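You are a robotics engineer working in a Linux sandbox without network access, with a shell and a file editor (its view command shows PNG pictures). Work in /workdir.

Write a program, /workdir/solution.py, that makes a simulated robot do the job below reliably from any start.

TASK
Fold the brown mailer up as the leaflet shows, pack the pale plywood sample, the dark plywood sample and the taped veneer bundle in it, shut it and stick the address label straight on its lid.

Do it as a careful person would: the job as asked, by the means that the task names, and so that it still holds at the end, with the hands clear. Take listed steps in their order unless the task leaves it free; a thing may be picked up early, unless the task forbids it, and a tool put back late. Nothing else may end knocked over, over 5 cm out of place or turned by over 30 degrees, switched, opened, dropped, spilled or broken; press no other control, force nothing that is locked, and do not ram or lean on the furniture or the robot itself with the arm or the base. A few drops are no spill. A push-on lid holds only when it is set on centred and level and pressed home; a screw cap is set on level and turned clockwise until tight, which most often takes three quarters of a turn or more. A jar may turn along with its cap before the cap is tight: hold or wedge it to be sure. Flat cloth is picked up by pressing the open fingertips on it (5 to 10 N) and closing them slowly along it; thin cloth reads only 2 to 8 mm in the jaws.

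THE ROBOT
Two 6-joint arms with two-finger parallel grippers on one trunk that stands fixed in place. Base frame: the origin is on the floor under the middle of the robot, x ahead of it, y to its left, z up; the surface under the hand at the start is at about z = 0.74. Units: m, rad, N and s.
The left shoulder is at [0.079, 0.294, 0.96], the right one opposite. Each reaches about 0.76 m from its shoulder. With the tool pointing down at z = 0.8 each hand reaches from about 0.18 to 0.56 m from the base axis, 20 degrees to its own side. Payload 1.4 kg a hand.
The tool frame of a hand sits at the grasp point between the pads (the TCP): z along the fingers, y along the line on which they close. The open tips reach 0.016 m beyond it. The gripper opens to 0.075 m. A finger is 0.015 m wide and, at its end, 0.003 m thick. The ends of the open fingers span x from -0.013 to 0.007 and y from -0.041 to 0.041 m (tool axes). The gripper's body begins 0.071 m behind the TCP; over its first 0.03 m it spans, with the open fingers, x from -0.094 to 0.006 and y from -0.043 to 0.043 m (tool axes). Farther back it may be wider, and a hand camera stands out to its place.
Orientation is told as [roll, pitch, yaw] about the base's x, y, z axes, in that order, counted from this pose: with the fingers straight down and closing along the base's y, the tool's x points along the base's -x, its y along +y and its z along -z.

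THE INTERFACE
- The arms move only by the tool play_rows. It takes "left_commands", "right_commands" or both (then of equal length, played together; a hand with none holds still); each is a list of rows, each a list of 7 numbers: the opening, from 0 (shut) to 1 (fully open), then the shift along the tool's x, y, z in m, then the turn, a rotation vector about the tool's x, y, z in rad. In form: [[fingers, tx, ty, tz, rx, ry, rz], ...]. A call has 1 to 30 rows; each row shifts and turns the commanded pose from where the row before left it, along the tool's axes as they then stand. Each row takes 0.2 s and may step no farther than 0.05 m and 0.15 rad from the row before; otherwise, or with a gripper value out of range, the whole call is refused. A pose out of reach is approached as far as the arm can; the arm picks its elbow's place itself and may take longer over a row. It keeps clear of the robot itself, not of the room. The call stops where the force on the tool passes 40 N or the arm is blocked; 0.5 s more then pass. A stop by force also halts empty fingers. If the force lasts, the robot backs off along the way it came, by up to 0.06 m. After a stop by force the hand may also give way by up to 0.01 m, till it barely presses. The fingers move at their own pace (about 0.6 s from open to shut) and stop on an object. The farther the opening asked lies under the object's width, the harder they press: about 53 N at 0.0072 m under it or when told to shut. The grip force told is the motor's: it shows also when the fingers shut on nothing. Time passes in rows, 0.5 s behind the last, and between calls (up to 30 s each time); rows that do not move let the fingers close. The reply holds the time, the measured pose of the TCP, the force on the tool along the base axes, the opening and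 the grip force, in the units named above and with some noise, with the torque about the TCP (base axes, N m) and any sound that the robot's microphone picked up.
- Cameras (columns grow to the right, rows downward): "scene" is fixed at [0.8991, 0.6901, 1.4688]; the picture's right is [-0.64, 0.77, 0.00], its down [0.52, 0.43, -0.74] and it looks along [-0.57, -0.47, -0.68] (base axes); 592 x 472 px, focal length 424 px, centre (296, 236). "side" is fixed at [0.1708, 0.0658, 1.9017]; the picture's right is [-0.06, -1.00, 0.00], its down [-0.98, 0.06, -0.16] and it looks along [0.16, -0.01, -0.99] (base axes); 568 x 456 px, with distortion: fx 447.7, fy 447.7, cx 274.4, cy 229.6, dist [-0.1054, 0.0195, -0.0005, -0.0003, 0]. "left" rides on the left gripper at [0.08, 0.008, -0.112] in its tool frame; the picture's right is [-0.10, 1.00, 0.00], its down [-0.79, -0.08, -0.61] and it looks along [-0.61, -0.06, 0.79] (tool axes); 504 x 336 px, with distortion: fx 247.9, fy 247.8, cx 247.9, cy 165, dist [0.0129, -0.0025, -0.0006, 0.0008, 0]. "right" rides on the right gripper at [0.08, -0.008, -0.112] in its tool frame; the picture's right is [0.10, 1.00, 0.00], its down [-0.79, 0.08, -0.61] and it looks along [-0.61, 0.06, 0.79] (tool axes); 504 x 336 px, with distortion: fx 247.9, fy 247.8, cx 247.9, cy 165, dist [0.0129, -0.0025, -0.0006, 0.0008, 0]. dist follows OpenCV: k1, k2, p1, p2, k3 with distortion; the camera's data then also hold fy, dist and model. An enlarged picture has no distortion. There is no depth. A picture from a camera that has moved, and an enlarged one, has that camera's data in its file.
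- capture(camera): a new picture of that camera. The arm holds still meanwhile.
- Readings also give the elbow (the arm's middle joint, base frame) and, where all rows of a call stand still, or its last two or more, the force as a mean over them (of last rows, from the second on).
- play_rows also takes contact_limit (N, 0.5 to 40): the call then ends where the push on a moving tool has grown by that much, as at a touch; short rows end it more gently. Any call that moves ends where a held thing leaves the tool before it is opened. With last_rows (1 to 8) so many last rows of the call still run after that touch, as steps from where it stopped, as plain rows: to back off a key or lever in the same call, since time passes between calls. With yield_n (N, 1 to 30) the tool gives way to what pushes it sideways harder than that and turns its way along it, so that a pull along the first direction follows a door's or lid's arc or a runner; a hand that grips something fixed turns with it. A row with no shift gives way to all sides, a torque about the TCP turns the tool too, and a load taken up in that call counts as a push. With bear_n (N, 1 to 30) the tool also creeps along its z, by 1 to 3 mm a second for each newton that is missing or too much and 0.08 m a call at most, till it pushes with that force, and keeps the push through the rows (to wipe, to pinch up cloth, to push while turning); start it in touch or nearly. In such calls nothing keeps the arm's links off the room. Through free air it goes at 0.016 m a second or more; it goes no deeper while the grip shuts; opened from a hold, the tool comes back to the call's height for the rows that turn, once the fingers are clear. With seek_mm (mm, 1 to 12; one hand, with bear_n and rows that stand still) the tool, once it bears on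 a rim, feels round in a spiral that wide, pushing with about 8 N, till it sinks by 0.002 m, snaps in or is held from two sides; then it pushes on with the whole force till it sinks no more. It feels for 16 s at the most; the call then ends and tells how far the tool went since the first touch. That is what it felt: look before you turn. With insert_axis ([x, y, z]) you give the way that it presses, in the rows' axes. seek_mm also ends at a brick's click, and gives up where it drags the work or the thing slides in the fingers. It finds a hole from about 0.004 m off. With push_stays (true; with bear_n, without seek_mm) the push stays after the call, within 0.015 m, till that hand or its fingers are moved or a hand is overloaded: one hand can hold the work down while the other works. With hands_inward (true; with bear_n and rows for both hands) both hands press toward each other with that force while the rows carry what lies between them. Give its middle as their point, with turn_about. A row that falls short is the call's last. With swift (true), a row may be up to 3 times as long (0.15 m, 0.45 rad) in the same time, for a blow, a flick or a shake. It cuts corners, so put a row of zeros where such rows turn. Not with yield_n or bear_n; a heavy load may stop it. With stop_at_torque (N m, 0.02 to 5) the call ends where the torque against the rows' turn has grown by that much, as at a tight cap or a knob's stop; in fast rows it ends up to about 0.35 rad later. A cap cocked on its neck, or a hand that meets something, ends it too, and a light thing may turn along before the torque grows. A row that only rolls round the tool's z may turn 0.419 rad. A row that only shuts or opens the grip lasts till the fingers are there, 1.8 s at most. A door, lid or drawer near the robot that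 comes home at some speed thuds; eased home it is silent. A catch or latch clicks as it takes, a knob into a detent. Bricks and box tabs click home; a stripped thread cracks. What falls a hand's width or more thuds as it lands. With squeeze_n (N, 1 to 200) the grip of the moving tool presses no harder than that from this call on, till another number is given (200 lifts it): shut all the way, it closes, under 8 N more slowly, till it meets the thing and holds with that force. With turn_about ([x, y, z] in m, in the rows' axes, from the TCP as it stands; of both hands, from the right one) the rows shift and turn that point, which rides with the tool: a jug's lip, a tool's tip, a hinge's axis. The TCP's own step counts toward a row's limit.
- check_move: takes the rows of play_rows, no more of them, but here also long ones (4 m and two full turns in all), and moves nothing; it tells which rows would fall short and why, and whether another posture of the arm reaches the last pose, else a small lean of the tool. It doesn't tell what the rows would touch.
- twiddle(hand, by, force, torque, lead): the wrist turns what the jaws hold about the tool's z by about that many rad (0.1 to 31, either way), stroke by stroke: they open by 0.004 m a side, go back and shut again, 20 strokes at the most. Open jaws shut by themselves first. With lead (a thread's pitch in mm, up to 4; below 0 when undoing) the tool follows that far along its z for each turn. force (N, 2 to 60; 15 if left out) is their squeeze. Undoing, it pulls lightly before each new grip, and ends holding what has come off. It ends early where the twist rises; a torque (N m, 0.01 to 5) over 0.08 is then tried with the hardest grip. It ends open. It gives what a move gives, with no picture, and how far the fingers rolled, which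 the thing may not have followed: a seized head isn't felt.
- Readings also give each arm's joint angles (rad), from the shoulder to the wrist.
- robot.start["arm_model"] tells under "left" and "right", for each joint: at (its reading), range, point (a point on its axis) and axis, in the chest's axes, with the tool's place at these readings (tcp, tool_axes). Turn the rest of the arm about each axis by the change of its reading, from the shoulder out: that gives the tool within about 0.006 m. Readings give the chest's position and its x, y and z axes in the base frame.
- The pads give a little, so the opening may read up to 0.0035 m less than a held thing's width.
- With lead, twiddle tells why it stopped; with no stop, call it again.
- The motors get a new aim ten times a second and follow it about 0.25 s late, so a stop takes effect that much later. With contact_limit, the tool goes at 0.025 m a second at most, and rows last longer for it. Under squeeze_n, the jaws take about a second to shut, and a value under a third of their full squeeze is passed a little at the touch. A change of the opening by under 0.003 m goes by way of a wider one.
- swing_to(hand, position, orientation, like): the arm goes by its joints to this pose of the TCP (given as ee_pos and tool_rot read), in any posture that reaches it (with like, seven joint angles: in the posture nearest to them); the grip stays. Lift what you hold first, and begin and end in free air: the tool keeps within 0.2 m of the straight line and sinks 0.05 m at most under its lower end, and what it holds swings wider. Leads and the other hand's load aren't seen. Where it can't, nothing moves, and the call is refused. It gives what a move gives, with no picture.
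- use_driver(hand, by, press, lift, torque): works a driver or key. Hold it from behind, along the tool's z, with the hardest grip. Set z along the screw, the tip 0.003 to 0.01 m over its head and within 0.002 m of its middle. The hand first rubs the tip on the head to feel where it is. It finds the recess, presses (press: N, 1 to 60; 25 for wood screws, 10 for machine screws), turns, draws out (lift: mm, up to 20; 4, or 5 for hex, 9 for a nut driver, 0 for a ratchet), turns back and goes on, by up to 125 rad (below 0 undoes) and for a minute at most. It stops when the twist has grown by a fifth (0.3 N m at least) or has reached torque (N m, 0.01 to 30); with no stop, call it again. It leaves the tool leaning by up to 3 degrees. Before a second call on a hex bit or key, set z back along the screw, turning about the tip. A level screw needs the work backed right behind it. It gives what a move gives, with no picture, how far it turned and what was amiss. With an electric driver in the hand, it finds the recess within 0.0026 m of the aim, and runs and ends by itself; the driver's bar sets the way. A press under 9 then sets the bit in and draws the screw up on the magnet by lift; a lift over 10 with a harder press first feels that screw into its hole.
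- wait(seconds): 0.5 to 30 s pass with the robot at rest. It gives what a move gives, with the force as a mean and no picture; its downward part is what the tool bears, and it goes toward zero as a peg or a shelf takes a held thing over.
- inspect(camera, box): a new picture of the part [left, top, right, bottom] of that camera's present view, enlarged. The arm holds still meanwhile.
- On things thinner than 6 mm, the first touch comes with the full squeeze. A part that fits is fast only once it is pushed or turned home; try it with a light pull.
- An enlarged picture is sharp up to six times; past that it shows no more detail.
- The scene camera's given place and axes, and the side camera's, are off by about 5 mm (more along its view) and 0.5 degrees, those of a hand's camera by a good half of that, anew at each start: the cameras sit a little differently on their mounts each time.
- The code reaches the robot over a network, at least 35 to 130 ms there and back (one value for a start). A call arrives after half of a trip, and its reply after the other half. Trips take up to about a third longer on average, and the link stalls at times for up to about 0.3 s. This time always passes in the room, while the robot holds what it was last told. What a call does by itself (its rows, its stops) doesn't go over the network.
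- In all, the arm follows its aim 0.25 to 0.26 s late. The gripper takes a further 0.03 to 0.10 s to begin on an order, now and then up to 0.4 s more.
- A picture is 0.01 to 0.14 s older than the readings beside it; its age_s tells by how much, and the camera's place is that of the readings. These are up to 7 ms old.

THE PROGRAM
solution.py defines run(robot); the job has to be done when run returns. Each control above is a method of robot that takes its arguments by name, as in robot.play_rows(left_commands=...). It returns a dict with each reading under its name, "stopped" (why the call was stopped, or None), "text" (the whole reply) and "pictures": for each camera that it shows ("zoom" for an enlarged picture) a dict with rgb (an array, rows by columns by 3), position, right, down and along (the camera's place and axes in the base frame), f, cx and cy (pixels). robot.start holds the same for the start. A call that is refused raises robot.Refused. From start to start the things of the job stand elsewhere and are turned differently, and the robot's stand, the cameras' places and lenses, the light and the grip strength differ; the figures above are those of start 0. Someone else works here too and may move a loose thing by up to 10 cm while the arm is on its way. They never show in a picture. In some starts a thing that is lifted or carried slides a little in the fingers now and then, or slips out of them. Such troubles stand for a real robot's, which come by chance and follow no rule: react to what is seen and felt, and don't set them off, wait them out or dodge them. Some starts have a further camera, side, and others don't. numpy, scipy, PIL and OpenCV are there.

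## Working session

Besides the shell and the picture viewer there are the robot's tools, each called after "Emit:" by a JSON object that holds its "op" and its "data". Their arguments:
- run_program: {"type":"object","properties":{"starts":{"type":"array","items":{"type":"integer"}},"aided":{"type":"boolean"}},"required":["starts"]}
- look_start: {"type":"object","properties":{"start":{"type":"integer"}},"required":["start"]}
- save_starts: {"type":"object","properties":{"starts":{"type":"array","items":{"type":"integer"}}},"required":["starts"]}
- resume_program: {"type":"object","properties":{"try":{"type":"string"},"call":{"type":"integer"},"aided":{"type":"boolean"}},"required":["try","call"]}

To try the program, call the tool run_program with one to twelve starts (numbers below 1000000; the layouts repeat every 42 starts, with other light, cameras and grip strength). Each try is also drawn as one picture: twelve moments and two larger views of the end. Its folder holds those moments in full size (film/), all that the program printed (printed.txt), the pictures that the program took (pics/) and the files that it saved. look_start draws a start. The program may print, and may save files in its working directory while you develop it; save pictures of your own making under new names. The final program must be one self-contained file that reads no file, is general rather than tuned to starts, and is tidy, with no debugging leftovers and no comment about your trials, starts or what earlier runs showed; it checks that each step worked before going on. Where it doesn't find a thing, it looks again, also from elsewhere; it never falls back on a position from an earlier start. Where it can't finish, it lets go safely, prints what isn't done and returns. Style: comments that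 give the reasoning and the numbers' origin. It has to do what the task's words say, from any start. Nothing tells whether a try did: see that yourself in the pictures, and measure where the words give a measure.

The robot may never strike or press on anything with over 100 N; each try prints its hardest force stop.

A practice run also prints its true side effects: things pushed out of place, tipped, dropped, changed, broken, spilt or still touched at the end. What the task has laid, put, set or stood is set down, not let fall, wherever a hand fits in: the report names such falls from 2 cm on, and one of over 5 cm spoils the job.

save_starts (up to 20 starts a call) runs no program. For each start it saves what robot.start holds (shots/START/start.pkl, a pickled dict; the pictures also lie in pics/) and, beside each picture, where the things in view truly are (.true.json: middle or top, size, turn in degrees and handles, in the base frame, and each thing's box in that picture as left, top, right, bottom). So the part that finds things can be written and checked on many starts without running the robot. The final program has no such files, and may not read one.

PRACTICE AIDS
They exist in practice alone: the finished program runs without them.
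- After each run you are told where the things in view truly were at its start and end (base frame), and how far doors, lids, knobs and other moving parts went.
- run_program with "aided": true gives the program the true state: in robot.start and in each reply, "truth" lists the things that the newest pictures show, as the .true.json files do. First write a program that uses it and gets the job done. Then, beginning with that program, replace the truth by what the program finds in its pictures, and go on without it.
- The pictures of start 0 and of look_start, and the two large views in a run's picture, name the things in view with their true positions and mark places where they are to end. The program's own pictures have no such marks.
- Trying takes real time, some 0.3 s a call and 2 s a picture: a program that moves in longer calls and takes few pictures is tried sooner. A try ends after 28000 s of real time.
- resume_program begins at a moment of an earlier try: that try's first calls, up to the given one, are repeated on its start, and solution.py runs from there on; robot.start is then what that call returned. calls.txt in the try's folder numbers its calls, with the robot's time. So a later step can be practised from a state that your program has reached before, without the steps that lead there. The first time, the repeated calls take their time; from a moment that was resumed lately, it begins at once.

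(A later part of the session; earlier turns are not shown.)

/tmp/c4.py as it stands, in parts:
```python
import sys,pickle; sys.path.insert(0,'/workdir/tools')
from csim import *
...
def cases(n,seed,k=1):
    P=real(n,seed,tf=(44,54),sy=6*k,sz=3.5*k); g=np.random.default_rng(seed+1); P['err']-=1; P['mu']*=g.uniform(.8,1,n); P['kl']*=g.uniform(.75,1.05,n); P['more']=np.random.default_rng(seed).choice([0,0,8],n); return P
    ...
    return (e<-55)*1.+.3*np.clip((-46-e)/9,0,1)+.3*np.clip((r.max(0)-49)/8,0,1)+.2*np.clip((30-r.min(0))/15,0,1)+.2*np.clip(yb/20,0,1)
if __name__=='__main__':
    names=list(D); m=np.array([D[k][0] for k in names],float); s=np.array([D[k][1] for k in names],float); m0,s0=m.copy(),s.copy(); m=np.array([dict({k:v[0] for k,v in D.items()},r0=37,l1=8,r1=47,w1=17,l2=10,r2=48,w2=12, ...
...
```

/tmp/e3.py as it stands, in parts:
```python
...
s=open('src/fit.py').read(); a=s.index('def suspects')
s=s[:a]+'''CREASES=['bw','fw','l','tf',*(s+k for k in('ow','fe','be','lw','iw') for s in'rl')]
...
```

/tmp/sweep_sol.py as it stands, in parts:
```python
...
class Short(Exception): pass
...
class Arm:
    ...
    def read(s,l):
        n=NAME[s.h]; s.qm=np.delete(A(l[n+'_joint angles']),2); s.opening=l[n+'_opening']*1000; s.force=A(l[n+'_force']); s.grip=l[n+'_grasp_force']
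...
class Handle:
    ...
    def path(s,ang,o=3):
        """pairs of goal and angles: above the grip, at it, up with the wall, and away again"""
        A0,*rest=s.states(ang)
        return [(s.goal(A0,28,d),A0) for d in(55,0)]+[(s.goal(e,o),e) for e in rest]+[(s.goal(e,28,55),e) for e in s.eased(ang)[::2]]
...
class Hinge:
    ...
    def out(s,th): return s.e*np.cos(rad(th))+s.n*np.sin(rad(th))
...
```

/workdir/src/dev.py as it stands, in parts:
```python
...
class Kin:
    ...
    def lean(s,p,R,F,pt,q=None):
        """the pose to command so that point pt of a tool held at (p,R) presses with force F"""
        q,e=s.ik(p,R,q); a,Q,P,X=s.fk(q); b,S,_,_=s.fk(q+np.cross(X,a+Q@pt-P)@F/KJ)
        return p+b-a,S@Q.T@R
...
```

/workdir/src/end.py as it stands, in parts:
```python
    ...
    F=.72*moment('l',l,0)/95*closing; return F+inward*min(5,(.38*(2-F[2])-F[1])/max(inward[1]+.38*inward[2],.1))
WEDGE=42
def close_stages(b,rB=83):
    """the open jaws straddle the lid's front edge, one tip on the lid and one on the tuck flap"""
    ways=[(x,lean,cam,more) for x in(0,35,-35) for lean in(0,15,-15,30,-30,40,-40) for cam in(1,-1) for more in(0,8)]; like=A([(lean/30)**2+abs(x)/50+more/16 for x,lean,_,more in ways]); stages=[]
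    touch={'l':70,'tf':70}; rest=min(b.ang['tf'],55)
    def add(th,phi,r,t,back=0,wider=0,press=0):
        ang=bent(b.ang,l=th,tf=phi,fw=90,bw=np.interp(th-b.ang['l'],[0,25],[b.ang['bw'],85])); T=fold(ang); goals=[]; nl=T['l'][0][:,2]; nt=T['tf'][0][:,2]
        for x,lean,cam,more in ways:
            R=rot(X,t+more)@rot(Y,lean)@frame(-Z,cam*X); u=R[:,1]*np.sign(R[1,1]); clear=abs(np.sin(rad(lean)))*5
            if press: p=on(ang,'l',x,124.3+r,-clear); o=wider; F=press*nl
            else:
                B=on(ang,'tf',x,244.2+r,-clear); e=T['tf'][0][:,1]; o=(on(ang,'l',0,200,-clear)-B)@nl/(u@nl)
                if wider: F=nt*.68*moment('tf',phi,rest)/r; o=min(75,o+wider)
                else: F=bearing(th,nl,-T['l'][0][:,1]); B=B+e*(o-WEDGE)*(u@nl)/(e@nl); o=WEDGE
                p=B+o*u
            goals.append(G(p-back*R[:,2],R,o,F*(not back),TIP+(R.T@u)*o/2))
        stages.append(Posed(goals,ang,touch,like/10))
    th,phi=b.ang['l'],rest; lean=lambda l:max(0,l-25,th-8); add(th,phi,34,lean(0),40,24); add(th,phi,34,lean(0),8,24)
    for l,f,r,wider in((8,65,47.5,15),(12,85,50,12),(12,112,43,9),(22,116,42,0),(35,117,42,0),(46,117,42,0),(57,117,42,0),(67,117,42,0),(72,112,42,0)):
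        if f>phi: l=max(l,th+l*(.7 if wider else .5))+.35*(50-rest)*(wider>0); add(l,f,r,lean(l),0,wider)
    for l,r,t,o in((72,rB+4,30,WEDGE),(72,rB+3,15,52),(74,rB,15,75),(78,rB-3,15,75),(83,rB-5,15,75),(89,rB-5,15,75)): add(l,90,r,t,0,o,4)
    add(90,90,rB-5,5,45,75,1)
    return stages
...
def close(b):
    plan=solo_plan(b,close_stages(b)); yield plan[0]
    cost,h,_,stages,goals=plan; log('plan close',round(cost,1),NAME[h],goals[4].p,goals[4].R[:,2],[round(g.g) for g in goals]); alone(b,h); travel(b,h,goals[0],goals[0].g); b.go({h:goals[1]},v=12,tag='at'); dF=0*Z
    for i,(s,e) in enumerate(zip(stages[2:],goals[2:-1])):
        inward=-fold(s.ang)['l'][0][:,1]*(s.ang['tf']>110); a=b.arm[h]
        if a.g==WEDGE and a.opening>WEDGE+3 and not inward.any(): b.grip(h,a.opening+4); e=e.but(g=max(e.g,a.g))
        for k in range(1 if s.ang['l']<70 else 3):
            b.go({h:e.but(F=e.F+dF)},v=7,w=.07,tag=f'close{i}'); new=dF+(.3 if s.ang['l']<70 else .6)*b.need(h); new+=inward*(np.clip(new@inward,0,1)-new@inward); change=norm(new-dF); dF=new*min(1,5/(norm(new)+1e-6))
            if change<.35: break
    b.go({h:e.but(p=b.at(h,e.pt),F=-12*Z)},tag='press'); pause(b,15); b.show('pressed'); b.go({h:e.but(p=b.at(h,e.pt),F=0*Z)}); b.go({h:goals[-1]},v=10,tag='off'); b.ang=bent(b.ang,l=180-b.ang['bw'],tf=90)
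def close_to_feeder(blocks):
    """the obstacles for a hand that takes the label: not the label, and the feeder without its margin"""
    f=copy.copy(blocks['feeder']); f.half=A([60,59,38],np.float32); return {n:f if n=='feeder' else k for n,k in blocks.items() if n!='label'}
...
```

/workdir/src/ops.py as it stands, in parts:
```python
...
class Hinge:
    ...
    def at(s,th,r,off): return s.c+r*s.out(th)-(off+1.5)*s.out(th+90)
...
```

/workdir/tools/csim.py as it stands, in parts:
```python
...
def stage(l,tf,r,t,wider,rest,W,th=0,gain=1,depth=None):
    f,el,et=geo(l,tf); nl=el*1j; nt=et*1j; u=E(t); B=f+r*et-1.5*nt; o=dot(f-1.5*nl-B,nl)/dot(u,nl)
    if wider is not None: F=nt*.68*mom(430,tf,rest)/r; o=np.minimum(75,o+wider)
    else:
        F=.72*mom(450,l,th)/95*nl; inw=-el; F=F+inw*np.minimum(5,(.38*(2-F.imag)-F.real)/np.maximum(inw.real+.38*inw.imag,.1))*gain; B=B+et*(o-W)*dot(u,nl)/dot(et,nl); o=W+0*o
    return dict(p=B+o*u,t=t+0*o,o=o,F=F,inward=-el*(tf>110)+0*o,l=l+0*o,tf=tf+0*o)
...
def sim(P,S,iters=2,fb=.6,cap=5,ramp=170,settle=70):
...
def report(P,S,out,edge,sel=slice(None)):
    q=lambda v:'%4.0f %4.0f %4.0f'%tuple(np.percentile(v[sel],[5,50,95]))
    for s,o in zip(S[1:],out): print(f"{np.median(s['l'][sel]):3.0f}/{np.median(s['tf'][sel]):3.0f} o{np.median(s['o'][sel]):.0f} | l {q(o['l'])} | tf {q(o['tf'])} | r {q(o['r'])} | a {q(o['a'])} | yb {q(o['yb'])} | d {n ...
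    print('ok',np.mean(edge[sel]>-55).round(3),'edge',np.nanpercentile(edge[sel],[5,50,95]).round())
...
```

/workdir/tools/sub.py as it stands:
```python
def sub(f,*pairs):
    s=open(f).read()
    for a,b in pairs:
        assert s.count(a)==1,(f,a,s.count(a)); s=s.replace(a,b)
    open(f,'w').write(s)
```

```bash
cd /workdir; cat > /tmp/c5.py <<'E'
import sys; sys.path.insert(0,'/workdir/tools'); sys.path.insert(0,'/tmp')
from csim import *
from c4 import cases,loss
def des(P,r0,w0,L,fb=.3,W=42):
    th=P['sl']; rest=np.minimum(P['stf'],55); lean=lambda l:np.maximum(0,np.maximum(l-25,th-8))+P['more']; S=[]
    for back in(30,8): s=stage(th,rest,r0,lean(0),w0,rest,47); s['p']=s['p']+back*1j*E(s['t']); s['F']*=0; s['fb']=0; S.append(s)
    for l,f,r,w,*o in L:
        l=np.maximum(l,th+l*(.7 if w else .5))+.35*(50-rest)*(w>0); s=stage(l,f,r,lean(l),w or None,rest,o[0] if o else W); s['fb']=fb; S.append(s)
    return S
T=[(35,117,42,0),(46,117,42,0),(57,117,42,0),(67,117,42,0),(72,112,42,0)]
DS={'x20':(34,24,[(8,65,47.5,15),(12,85,50,12),(12,112,43,9),(22,116,42,0)]+T),
'hyA':(34,24,[(8,65,47.5,15),(12,85,50,12),(13,102,43,4),(20,113,42,0,46)]+T),
'hyB':(34,24,[(8,65,47.5,12),(11,85,48,7),(12,102,43,4),(19,113,42,0,46)]+T),
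'hyC':(34,24,[(8,65,47.5,12),(11,85,48,7),(11,104,43,3),(16,113,42,0,45),(25,116,42,0)]+T),
'hyD':(34,24,[(8,65,47.5,12),(11,85,48,7),(12,110,41,3),(22,116,42,0)]+T),
'hyE':(34,24,[(8,65,47.5,12),(10,85,48,7),(10,102,44,5),(16,112,43,0,47),(28,116,42,0,44)]+T),
}
if __name__=='__main__':
  for name,d in DS.items():
    o=name
    for m in(.25,.5,.75,1):
        P=cases(250,5); P['mu']=P['mu']*m; S=des(P,*d); out,edge=sim(P,S,iters=1,ramp=130,settle=50); r=np.array([x['r'] for x in out[1:]])
        o+=f' | mu{P["mu"].mean():.2f} ok{np.mean(edge>-55):.2f} over{np.mean(r.max(0)>55):.2f} under{np.mean(r[:5].min(0)<20):.2f}'
        if name=='x20' and m in(.5,1): report(P,S[:6],out[:5],edge)
    print(o,flush=True)
E
export OMP_NUM_THREADS=1; time python3 /tmp/c5.py
```

```text
 -0/ 47 o50 | l   -1    1    3 | tf   43   48   53 | r   32   39   47 | a  -46  -37  -29 | yb   -0    0    0 | d 0,0 F 0.0,0.0
  9/ 65 o59 | l   11   15   20 | tf   51   57   62 | r   27   37   48 | a  -25  -15   -5 | yb   -0   -0   -0 | d 0,-1 F -0.5,-0.8
 13/ 85 o64 | l   16   24   34 | tf   54   75   82 | r   11   33   47 | a   -4    7   19 | yb   -0    0    0 | d -0,-2 F 0.3,-2.5
 13/112 o51 | l   11   17   36 | tf   44  113  116 | r  -20   37   46 | a   14   25   46 | yb   -1    1    3 | d 5,-1 F 1.6,-3.9
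 22/116 o42 | l   21   27   44 | tf   44  115  116 | r  -23   43   46 | a   25   32   53 | yb  -12    0    2 | d -1,-3 F 0.4,-3.1
ok 0.692 edge [-99. -41. -41.]
 -0/ 47 o50 | l   -1    1    3 | tf   43   48   53 | r   32   39   47 | a  -46  -37  -29 | yb   -0    0    0 | d 0,0 F 0.0,0.0
  9/ 65 o59 | l   11   15   20 | tf   53   58   62 | r   29   38   47 | a  -25  -15   -6 | yb   -0   -0   -0 | d 0,-1 F -0.5,-0.8
 13/ 85 o64 | l   16   21   28 | tf   72   78   84 | r   28   37   46 | a   -5    6   14 | yb   -0    0    1 | d -1,-1 F 0.5,-2.7
 13/112 o51 | l   10   17   25 | tf  109  115  116 | r   27   36   44 | a   13   22   28 | yb    1    1    2 | d 4,-0 F 2.0,-5.0
 22/116 o42 | l   22   27   37 | tf  108  115  116 | r   31   41   45 | a   23   30   34 | yb    0    1    5 | d -4,-2 F 1.4,-3.8
ok 0.976 edge [-46. -41. -40.]
x20 | mu0.10 ok0.28 over0.02 under0.71 | mu0.21 ok0.69 over0.01 under0.31 | mu0.31 ok0.91 over0.01 under0.08 | mu0.41 ok0.98 over0.01 under0.02
hyA | mu0.10 ok0.28 over0.02 under0.72 | mu0.21 ok0.68 over0.01 under0.31 | mu0.31 ok0.89 over0.01 under0.08 | mu0.41 ok0.96 over0.01 under0.02
hyB | mu0.10 ok0.22 over0.01 under0.78 | mu0.21 ok0.62 over0.01 under0.37 | mu0.31 ok0.88 over0.01 under0.10 | mu0.41 ok0.96 over0.01 under0.02
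hyC | mu0.10 ok0.21 over0.01 under0.78 | mu0.21 ok0.62 over0.01 under0.38 | mu0.31 ok0.88 over0.01 under0.10 | mu0.41 ok0.96 over0.01 under0.02
hyD | mu0.10 ok0.22 over0.01 under0.78 | mu0.21 ok0.64 over0.01 under0.37 | mu0.31 ok0.89 over0.01 under0.10 | mu0.41 ok0.97 over0.01 under0.02
hyE | mu0.10 ok0.20 over0.01 under0.80 | mu0.21 ok0.59 over0.01 under0.40 | mu0.31 ok0.86 over0.01 under0.12 | mu0.41 ok0.96 over0.01 under0.02
real	0m14.308s
user	0m14.258s
sys	0m0.020s
```

```bash
cd /workdir; python3 - <<'E'
exec(open('tools/sub.py').read())
sub('src/end.py',("WEDGE=42","WEDGE=44"),
("((8,65,47.5,15),(12,85,50,12),(12,112,43,9),(22,116,42,0),(35,117,42,0),(46,117,42,0),(57,117,42,0),(67,117,42,0),(72,112,42,0))","((8,65,47.5,15),(12,85,50,10),(12,102,43,4),(18,113,42,0),(32,116,42,0),(45,116,42,0),(57,116,42,0),(67,116,42,0),(72,112,42,0))"),
("""            if change<.35: break
""","""            if change<.35: break
        if s.ang['tf']==102 and(b.at(h,e.pt)-e.p)[2]>9: raise Short('the tuck flap does not bend')
        if s.ang['tf']==113 and a.opening>WEDGE+7: raise Short('the tuck flap has slipped between the jaws')
"""))
E
cat src/ops.py | head -215
```

```text
STIFF={'fw':.45,'bw':.5,'l':.45,'tf':.43,'fe':.145,'be':.145,'ow':.3,'wt':.3,'iw':.3,'lw':.27}
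def stiffness(n): return STIFF.get(n) or STIFF[n[1:]]
def moment(n,th,rest): return 1000*stiffness(n)*rad(max(0,min(th-rest,.36*th+10)))
def sprung(th): return max(0,min(.6*th,.75*(th-18)))
def bent(ang,**k): return dict(ang,**k)
class Hinge:
    """the crease of panel n, abreast of its point x, y"""
    def __init__(s,ang,n,x,y):
        parent,at,out,_=PANELS[n]; R,t=fold(ang)[parent]; s.r=(A([x,y])-at)@out; s.name=n; s.x,s.y=x,y
        s.c=R@[*(A([x,y])-s.r*A(out)),1.5]+t; s.e=R@[*out,0]; s.n=R[:,2]
    def out(s,th): return s.e*np.cos(rad(th))+s.n*np.sin(rad(th))
    def at(s,th,r,off): return s.c+r*s.out(th)-(off+1.5)*s.out(th+90)
    def polar(s,p,off):
        a,b=(p-s.c)@s.e,(p-s.c)@s.n; r=np.hypot(a,b); return (deg(np.arctan2(b,a)+np.arcsin(min(1,(off+1.5)/r)))+90)%360-90,r
def between(x,xs,Rs):
    u=np.interp(x,xs,range(len(xs))); i=min(int(u),len(xs)-2); return Rs[i]@expm((u-i)*logm(Rs[i].T@Rs[i+1]))
def grab(b,h,w,N=12):
    """takes hold of a handle, sets its wall upright and leans on it"""
    (above,_),(at,_),*way=w.path(b.ang,0)[:-2]; travel(b,h,above,28); b.go({h:at},v=14); b.grip(h,0,hold=3,squeeze_n=50); b.show('grab',[h]); b.held[h]=w,dict(b.ang)
    if w.n=='fw': return b.go({h:[at.but(g=0,F=-6*Z),way[-1][0].but(F=-N*Z)]},v=8,w=.06,tag='handle')
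    for g,ang in way:
        th=ang['bw']; _,y,z=g.p-[0,61.5,1.5]; M=moment('bw',th,b.ang['bw'])+30*np.cos(rad(th))-80; down=np.clip(M/max(-y,1),4,11 if y<2 else 5)
        b.go({h:g.but(F=[0,-np.clip((M+down*y)/z,0,.35*down+1.5),-down])},v=6,w=.06,tag='erect')
    if N: b.go({h:g.but(F=-N*Z)},tag='handle',hold=1)
def backed(b,h,g,far):
    """the goal g drawn back along the fingers, or more upward where the arm can't follow that"""
    home=b.M.T@unit([60,-300*h,TABLE]-b.c); ways=[g.by(*far*unit(d)) for d in(-g.R[:,2],Z-g.R[:,2],Z,Z+.5*home,Z+home)]; R=b.M@g.R
    return max(ways,key=lambda e:min(.05,b.arm[h].solve(b.c+b.M@e.p-R@e.pt,R,ik(h,b.c+b.M@e.p-R@e.pt,R)[0])[1]))
def hold(b,h,g,N=19):
    if hasattr(g,'handle'): return grab(b,h,g.handle)
    travel(b,h,backed(b,h,g,45),g.g); b.go({h:g.by(0,0,10)}); b.go({h:g.by(0,0,0)},v=6); b.go({h:g.but(F=-N*Z)},tag='hold')
def unhold(b,h,far=45,fast=False):
    """a wall that nothing holds fast is eased back to where it rests, since it overshoots if it snaps back"""
    if h in b.held:
        w,before=b.held.pop(h); angs=w.eased(before)[:1 if fast else 3]
        b.go({h:[w.goal(e,F=-3*Z) for e in angs]},v=7,w=.07,tag='ease'); b.go({h:w.goal(angs[-1],28)},rows=4,squeeze_n=200); return b.go({h:w.goal(angs[-1],28,55)},v=20)
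    g=b.goal(h).but(F=0*Z); b.go({h:[g,backed(b,h,g,far)]})
def in_turn(b):
    """the order in which the hands leave: the upper one first, but an arm that reaches across before the one whose place it takes"""
    return sorted(NAME,key=lambda h:(apart(balls(h,WATCH,75),b.balls(-h),BEHIND>15)<80,-b.at(h)[2]))
def park(b,*hands):
    for h in hands or in_turn(b):
        if np.abs(b.arm[h].q-WATCH).max()>.001: travel(b,h,WATCH,0 if b.label and h==RIGHT else 75)
        if b.arm[h].astray or np.abs(b.arm[h].qm-b.arm[h].q).max()>.02: b.anchor(h)
def alone(b,h):
    """the other hand gets out of the way of one that works alone"""
    if np.abs(b.arm[-h].q-AWAY).max()>.001: travel(b,-h,AWAY,75)
def sweep(b,h,p,Rs,offs,rest,step,most):
    """carries the finger round the crease. The arm is soft, so it leans on with most of the crease's force, and adds what its lag shows to be missing"""
    H=p.H; aimed=None; th=p.ths[0]; extra=0; along=lambda a,v:np.interp(a,p.ths,v); shift=lambda a:A([along(a,v) for v in p.shifts.T])
    for i in range(24):
        th,r=H.polar(b.at(h)-shift(th if aimed is None else aimed),along(th+step/2,offs))
        if th>p.ths[-1]-2-10*(r<p.radii[-1]-12): break
        if aimed is not None:
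            lag=aimed-th
            if extra>=most and lag>.8*asked: break
            extra=np.clip(extra+.02*most*(lag-1)*r/50,-.3*most,most)
        aimed=min(th+step,p.ths[-1]+2); asked=aimed-th; mid=(th+2*aimed)/3; want=along(aimed,p.radii)
        F=(.75*moment(H.name,aimed,rest)/want+extra)*(H.out(mid+90)-H.out(mid)*np.tan(rad(12*np.clip((r-want)/5+1,0,1.6))))
        b.go({h:G(H.at(aimed,r+np.clip(want-r,-5,3),along(aimed,offs))+shift(aimed),between(aimed,p.ths,Rs),0,F)},v=8,tag=f'{H.name}{th:.0f}r{r:.0f}x{extra:.0f}')
    return th
class Push:
    """a fold by one finger tip: the way in, the sweep from first to goal with the tip at the panel's points spot(angle), and the way back out"""
    def __init__(s,b,n,spot,first,goal,enter,leave,also=(),along=lambda th:{}):
        s.H=Hinge(b.ang,n,*spot(first)); s.k=len(enter); s.ths=np.linspace(first,goal,int((goal-first)/24)+2); s.axis=np.cross(s.H.e,s.H.n)
        hinges=[Hinge(bent(b.ang,**along(th)),n,*spot(th)) for th in s.ths]; s.radii=[e.r for e in hinges]; s.shifts=A([e.c-s.H.c for e in hinges])
        s.after=bent(b.ang,**{n:max(sprung(goal),b.ang[n]) if goal>100 else goal-6}); back=np.linspace(goal,s.after[n],4)[1:]
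        at=lambda th,gap,where:Contact(n,*where,bent(b.ang,**{n:th},**along(th)),gap,also,most=np.interp(th,[60,110],[30,13]) if also else 13)
        s.stages=enter+[at(th,0,spot(th)) for th in s.ths]+[at(th,gap,spot(goal)) for th,gap in zip(back,(1,2,10))]+leave(s.after)
def plan_push(b,pushes,near):
    best=(np.inf,)
    for p in pushes: best=team(b,p.stages,(lambda P,o:near(P,o,p)) if callable(near) else near,best)
    if len(best)==1: return best
    return *best,[p for p in pushes if p.stages is best[3]][0]
def pause(b,seconds):
    while seconds>0: b.last={**b.last,**b.r.wait(seconds=min(30,seconds))}; seconds-=30
    b.truth()
def push(b,pushes,near,step=11,most=7,dwell=0,lift=0):
    plan=(np.inf,)
    for ways in pushes:
        if len(plan)==1: plan=plan_push(b,ways,near)
    yield plan[0]
    cost,h,g,stages,goals,p=plan; n=p.H.name; rest=b.ang[n]; j=p.k+len(p.ths); log('plan',n,round(cost,1),NAME[h],p.H.x,'hold',getattr(g,'handle',g.p),g.R[:,2].round(1),g.g)
    travel(b,h,goals[0],0); hold(b,-h,g)
    if lift: e=g.handle.goal(bent(b.ang,fw=84)); b.go({-h:[e,e.by(0,0,lift)]},v=8,w=.07,tag='lift')
    for i,(s,e) in enumerate(zip(stages[1:p.k+1],goals[1:]),1):
        if lift and i==p.k: b.go({-h:[g.handle.goal(bent(b.ang,fw=87)),g.but(g=0,F=-12*Z)]},v=6,w=.07,tag='lower')
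        if e.p[2]<9 and not isinstance(s,Contact): b.exact(h,e,1.5,v=15,tag='in')
        else: b.go({h:e.but(F=.6*s.n*moment(n,s.ang[n],rest)/norm(e.p-p.H.c)) if isinstance(s,Contact) else e},v=10 if isinstance(s,Contact) else 20,tag='in')
    sweep(b,h,p,[e.R for e in goals[p.k:j]],[s.off(e.R[None])[0] for s,e in zip(stages[p.k:j],goals[p.k:])],rest,step,most)
    pause(b,dwell); b.show('top'); F=b.goal(h).F
    b.go({h:[e.but(F=u*norm(F)*s.n) for e,s,u in zip(goals[j:j+3],stages[j:],(.35,.12,0))]},v=9,tag='out'); b.go({h:goals[j+3:]},v=25); unhold(b,-h); b.ang=bent(b.ang,**{n:p.after[n]})
def front_pushes(b,goal=140):
    r=b.ang['fw']; a=bent(b.ang,fw=max(r,14)); out=[]
    for x in(45,-45,22,-22,68,-68):
        enter=[Stage([x,-142,60],b.ang),Stage([x,-138,8],b.ang),Stage([x,-119,6.5+max(0,r-20)*.6],a,{'fw':12})] if r<40 else [Stage([x,-135,80],b.ang),Contact('fw',x,-108,b.ang,14)]
        out.append(Push(b,'fw',lambda th:(x,np.interp(th,[32,70,100,140],[-114,-108,-108,-114])),max(r+8,32) if r<40 else r,goal,enter,lambda e:[Stage([x,-105,100],e)]))
    return out
SHUT=A([(x,y*r,z,r) for x,z,r in FINGER for y in(1,-1)])
def flat_ear_pushes(b,n,goal=145):
    s=1 if n[0]=='r' else -1; r=b.ang[n]; out=[]
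    for y in(88,):
        flap=Block([s*170,0,12],0,[66,63,12]); graze=lambda R:(np.maximum(2-(flap.away([s*145,y,11]+(SHUT[:,:3]-TIP)@np.swapaxes(R,1,2))-SHUT[:,3]).min(-1),0)/2)**2
        enter=[Stage([s*190,y,60],b.ang),Stage([s*176,y,11],b.ang),Stage([s*145,y,11],bent(b.ang,**{n:max(r,25)}),{n:30},like=graze)]
        out.append(Push(b,n,lambda th:(s*np.interp(th,[30,70],[143,145]),y),max(r+8,30),goal,enter,lambda e:[Stage([s*135,y,100],e)]))
    return out
def plan_erect(b,n):
    """the wrist can't follow the wall through a right angle, so it takes two or three strokes. Where even that fails,
    a part of the way will do for now: the raised lid takes less room, so the mailer can then be slid farther out"""
    for stroke,last,toll in((60,90,0),(52,90,0),(44,90,0),(48,82,8),(60,70,16),(60,58,20),(46,46,24)):
        ang=bent(b.ang,fw=87,tilt=0); stages=[]; starts=[]; top=0
        if sprung(last)<ang['bw']+10: break
        while top<last-7:
            top=min(last,ang['bw']+stroke); more=handle_stages(ang,*by_ear(n,top)); more[0].fresh=True; starts.append(len(stages)); stages+=more; ang=bent(ang,bw=sprung(top))
        plan=team(b,stages,by_front(87))
        if plan[0]<25: return plan[0]+toll,*plan[1:3],[plan[4][i] for i in starts]
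    return np.inf,
def erect(b,n,dwell=14):
    """raises the back wall by its ear n while the other hand holds the front wall"""
    plan=plan_erect(b,n); yield plan[0]
    cost,h,g,strokes=plan; log('plan erect',round(cost,1),NAME[h],[e.handle for e in strokes],'hold',g.handle); travel(b,h,strokes[0],28); hold(b,-h,g); guess=bent(b.ang,fw=87,tilt=0)
    for e in strokes:
        b.ang=dict(guess); grab(b,h,e.handle,0); pause(b,dwell); b.show('top'); unhold(b,h); guess['bw']=sprung(e.handle.up['bw'])
    unhold(b,-h); b.ang=bent(guess,bw=.8*guess['bw'])
def ear_pushes(b,n,goal=150):
    """the finger slides down the ear as it folds it, which draws the wall in; a level finger would push the wall back out"""
    s=1 if n[0]=='r' else -1; k=1 if n[1]=='b' else -1; r=b.ang[n]; out=[]
    for y in((80,) if k>0 else(88,98)):
        H=Hinge(b.ang,n,s*150,k*y); clear=lambda e:Stage(H.at(e[n],H.r+12,28)+45*Z,e)
        out.append(Push(b,n,lambda th:(s*150,k*np.interp(th,[70,goal],[y,75])),r,goal,[clear(b.ang),Contact(n,s*150,k*y,b.ang,16)],lambda e:[clear(e)]))
    return out
def near_hinge(P,o,p):
    d=P-p.H.c; lever=np.abs(d@p.axis)/o; return np.where(lever<1.65,7*lever**2,np.inf)+norm(d[:,:2],axis=1)/80+abs(o-60)/20
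def ear_pose(way,t,o,y,F=0,bend=0):
    s,k,cam,beta=way; out=k*Y; R0=frame(-Z*np.cos(rad(beta))-cam*X*np.sin(rad(beta)),cam*X); Q=rot(rot(k*X,t)@Y,-s*bend); crease=A([s*100,k*y,1.5])
    return G(crease+Q@[s*22,0,1.2+5*np.sin(rad(beta))],Q@rot(k*X,t)@R0,o,-F*Z,TIP-Y*np.sign(R0[:,1]@out)*(o/2+1.2))
def ear_stages(b,n,top):
    k=1 if n=='bw' else -1; rest=b.ang[n]; t0=max(-2.4,rest-20); ways=[(s,k,cam,beta) for s in(1,-1) for cam in(1,-1) for beta in(20,26,32,38)]; like=A([((w[3]-28)/12)**2+b.shun.get(w[:3],0) for w in ways])
    touch={e+p:45 for e in'rl' for p in(n[0]+'e','ow','lw')}; stages=[Posed([ear_pose(w,t0,70,58).by(0,0,45+rest*.6) for w in ways],b.ang,touch,like)]
    return ways,stages+[Posed([ear_pose(w,t,o,y) for w in ways],bent(b.ang,**{n:max(rest,t+rest-max(t0,0))}),touch) for t,o,y in[(t0,70,58)]+[(t,55,63) for t in np.linspace(t0,top,5)[1:]]]
def plan_ear(b,n):
    best=(np.inf,)
    for top in(60,50,40):
        ways,stages=ear_stages(b,n,top); k=ways[0][1]; plan=team(b,stages,lambda P,o:norm((P-[0,k*30,0])[:,:2],axis=1)/60+abs(o-56)/20)
        if plan[0]+(60-top)/4<best[0]: best=plan[0]+(60-top)/4,plan[1],plan[2],ways[stages[0].goals.index(plan[4][0])],top
        if best[0]<(70-top)/4+2: break
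    return best
def take_ear(b,h,way,rest,top):
    """pinches an ear up off the table, clamps it edge to edge and tilts it, and its wall with it, to top"""
    a=b.arm[h]; P=lambda *e:ear_pose(way,*e); up=rot(way[1]*X,rest)@Z
    for i,dip in enumerate((-3.6,-2.5,-4.1,-3)):
        t=dip if rest<5 else rest-4
        b.go({h:P(t,69,58).by(*12*up)}); b.exact(h,P(t,69,57).by(0,0,4),v=5); b.go({h:P(t,69,57,6)},rows=2)
        b.go({h:P(t,60,58,8)},rows=2,squeeze_n=10); b.go({h:P(t,62,58,8).but(g=52)},tag='shut'); t+=7
        b.go({h:P(t,a.opening,121-a.opening,8).but(g=50)},w=.035,tag='tilt'); b.go({h:P(t,55,64.6,5).but(g=43)},rows=3,hold=1,squeeze_n=35,tag='clamp')
        for goal in np.linspace(t,top,int((top-t)/15)+2)[1:]:
            if a.opening<49: break
            b.go({h:P(goal,55,64.6-goal/20,5).but(g=43).by(0,0,goal/40)},w=.05,tag='tilt'); t=goal
        log('EAR',i,a.opening)
        if a.opening>49: return
        drop_ear(b,h,way,t,20)
    b.shun[way[:3]]=b.shun.get(way[:3],0)+3; raise Short('ear slips')
def drop_ear(b,h,way,t,far=55):
    if b.arm[h].opening>49: b.go({h:ear_pose(way,t,55,64.6,0,13).but(g=43).by(0,0,1.5)},w=.07,tag='bend')
    e=ear_pose(way,t,62,63,0,13*(b.arm[h].opening>49)).by(0,0,1.5); b.go({h:e},squeeze_n=200,tag='open'); b.go({h:e.but(p=e.p-20*e.R[:,2])},v=8,tag='off'); b.go({h:e.but(p=e.p-far*e.R[:,2])})
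def raise_by_ear(b,n,dwell=20):
    plan=plan_ear(b,n); yield plan[0]
    cost,h,g,way,top=plan; log('plan ear',n,round(cost,1),NAME[h],way,top,'hold',g.p,g.R[:,2].round(1),g.g); rest=b.ang[n]
    travel(b,h,ear_pose(way,0,70,58).by(0,0,45+rest*.6),70); hold(b,-h,g); take_ear(b,h,way,rest,top); pause(b,dwell); t=.55*top-3
    b.go({h:ear_pose(way,t,55,63,2).but(g=43).by(0,0,1.5)},w=.07,tag='back'); drop_ear(b,h,way,t); unhold(b,-h); b.ang=bent(b.ang,**{n:.45*top})
def some(P): return P[np.linspace(0,len(P)-1,5).astype(int)]
def haul(b,P):
    """slides the flat blank along the poses P by one of its ears"""
    best=(np.inf,)
    for n in(n for n,most in(('bw',20),('fw',55)) if b.ang[n]<most):
        ways,stages=ear_stages(b,n,max(12,b.ang[n]+10)); last=stages[-1]; folded=A([np.inf if b.ang['rl'[s<0]+n[0]+'e']>15 else 0 for s,*_ in ways])
        for h in NAME:
            cost=lambda b,s:rate(b,h,A([g.p+g.R@(TIP-g.pt) for g in s.goals]),A([g.R for g in s.goals]),s.opening,s.ang,s.touch)
            c=folded+stages[0].like+np.max([cost(b,s)[2] for s in stages],0)
            if c.min()>=best[0]: continue
            qs,_,cs=zip(*[cost(moved(b,p),last) for p in some(P)])
            c=c+np.max([*cs,cost(moved(b,P[-1]),stages[0])[2]],0)+np.where(np.abs(np.diff(qs,axis=0)).max((0,2))>1.5,np.inf,0)
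            if c.min()<best[0]: best=c.min(),h,ways[c.argmin()],b.ang[n]
    yield best[0]
    cost,h,way,rest=best; top=max(12,rest+10); log('plan haul',round(cost,1),NAME[h],way,P[0],P[-1]); alone(b,h); travel(b,h,ear_pose(way,0,70,58).by(0,0,45+rest*.6),70); take_ear(b,h,way,rest,top)
    g=ear_pose(way,top-4,55,64).but(g=43).by(0,0,4); b.go({h:[b.into(g,p) for p in P]},v=15,w=.07,tag='haul',tries=0); b.set(*P[-1]); drop_ear(b,h,way,top-8)
def moved(b,pose): c=copy.copy(b); c.set(*pose); return c
RAISE=((15,4,4,45,55,1.2),(35,6,6,45,55,1.5),(60,7,6,45,55,1.7),(80,7,6,45,55,2),(90,8,7,45,55,2.5))
ROLL=((90,28,12,42,55,3),(90,52,13,38,48,3.5),(90,74,13,35,40,4),(90,90,15,33,32,5),(90,90,35,35,22,4.5),(90,90,55,39,12,4),(90,89,72,43,4,3.5),(90,78,93,45,0,3.5),(90,74,104,45,0,3))
class Flap:
    """stages of a hand at side flap n. The inner finger pushes the inner wall at r from its crease, and the outer finger comes to back the outer wall"""
    def __init__(s,b,n,handle):
        s.n=n; s.s=1 if n=='r' else -1; s.ways=[(beta,cam,y) for beta in(0,10,20,30,40) for cam in(-1,1) for y in(0,-12,-22)]; s.stages=[]; s.now=bent(b.ang,**handle[1])
    def add(s,x,z,t,o,ang,F=(0,0)):
        goals=[]
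        for beta,cam,y in s.ways:
            R=rot(Y,s.s*t)@rot(X,beta)@frame(-Z,cam*Y); goals.append(G([s.s*x,y,z],R,o,[s.s*F[0],0,F[1]],TIP-Y*np.sign(s.s*R[0,1])*o/2))
        s.stages.append(Posed(goals,ang,{s.n+k:70 for k in('ow','wt','iw','fe','be')},A([(beta/30)**2+abs(y+10)/24 for beta,_,y in s.ways])/10))
    def push(s,ow,wt,iw,r,t,f,gap=0):
        ang=bent(s.now,**{s.n+k:a for k,a in zip(('ow','wt','iw'),(ow,wt,iw))}); R,t0=fold(ang)[s.n+'iw']; x,_,z=(R@[s.s*(173.1+r),0,-1.5-gap]+t0)*[s.s,1,1]
        across=105+np.interp(wt+iw,[65,87,105],[7,3,0])-x; t=max(t,(wt+iw<100)*min(55,deg(np.arctan2(z-46,across))))
        s.add(x,z,t,(ow>85)*np.clip(across/np.cos(rad(t)),0,75),ang,f*(R[:,2]*[s.s,1,1])[::2])
def raise_flap(b,n,lift=34):
    """the mailer is lifted by its front wall, so that a finger gets under the flat flap"""
    handle=by_front(87); f=Flap(b,n,handle); x,_,z=on(f.now,n+'iw',f.s*235.8,0,0)*[f.s,1,1]; z=max(12,z-20)
    for e in((x+30,z+45,50),(x+20,z+2,55),(x-14,z,55)): f.add(*e,0,f.now)
    for e in RAISE[:3]: f.push(*e)
    f.push(28,3,3,45,55,0); f.push(28,3,3,90,55,0,8); plan=team(b,f.stages,handle); yield plan[0]
    cost,h,g,_,goals=plan; log('plan raise',n,round(cost,1),NAME[h],'hold',g.handle)
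    travel(b,h,goals[0],0); hold(b,-h,g); g=g.but(g=0); b.go({-h:[g,g.by(0,0,lift)]},v=8,tag='lift')
    b.go({h:goals[1]},v=15); b.go({h:goals[2]},v=6,tag='under'); b.go({-h:[g,g.but(F=-13*Z)],h:goals[3]},v=6,tag='lower')
    b.go({h:goals[4:6]},v=10,tag='raise'); b.go({h:goals[6:]},v=15,tag='out'); unhold(b,-h); b.ang=bent(b.ang,**{n+'ow':26})
REROLL=((90,72,56,45,18,4),(90,78,72,45,8,4))+ROLL[-2:]
def roll_stages(b,n,handle,dr=-12):
    f=Flap(b,n,handle); ow,wt,iw=(b.ang[n+k] for k in('ow','wt','iw'))
```

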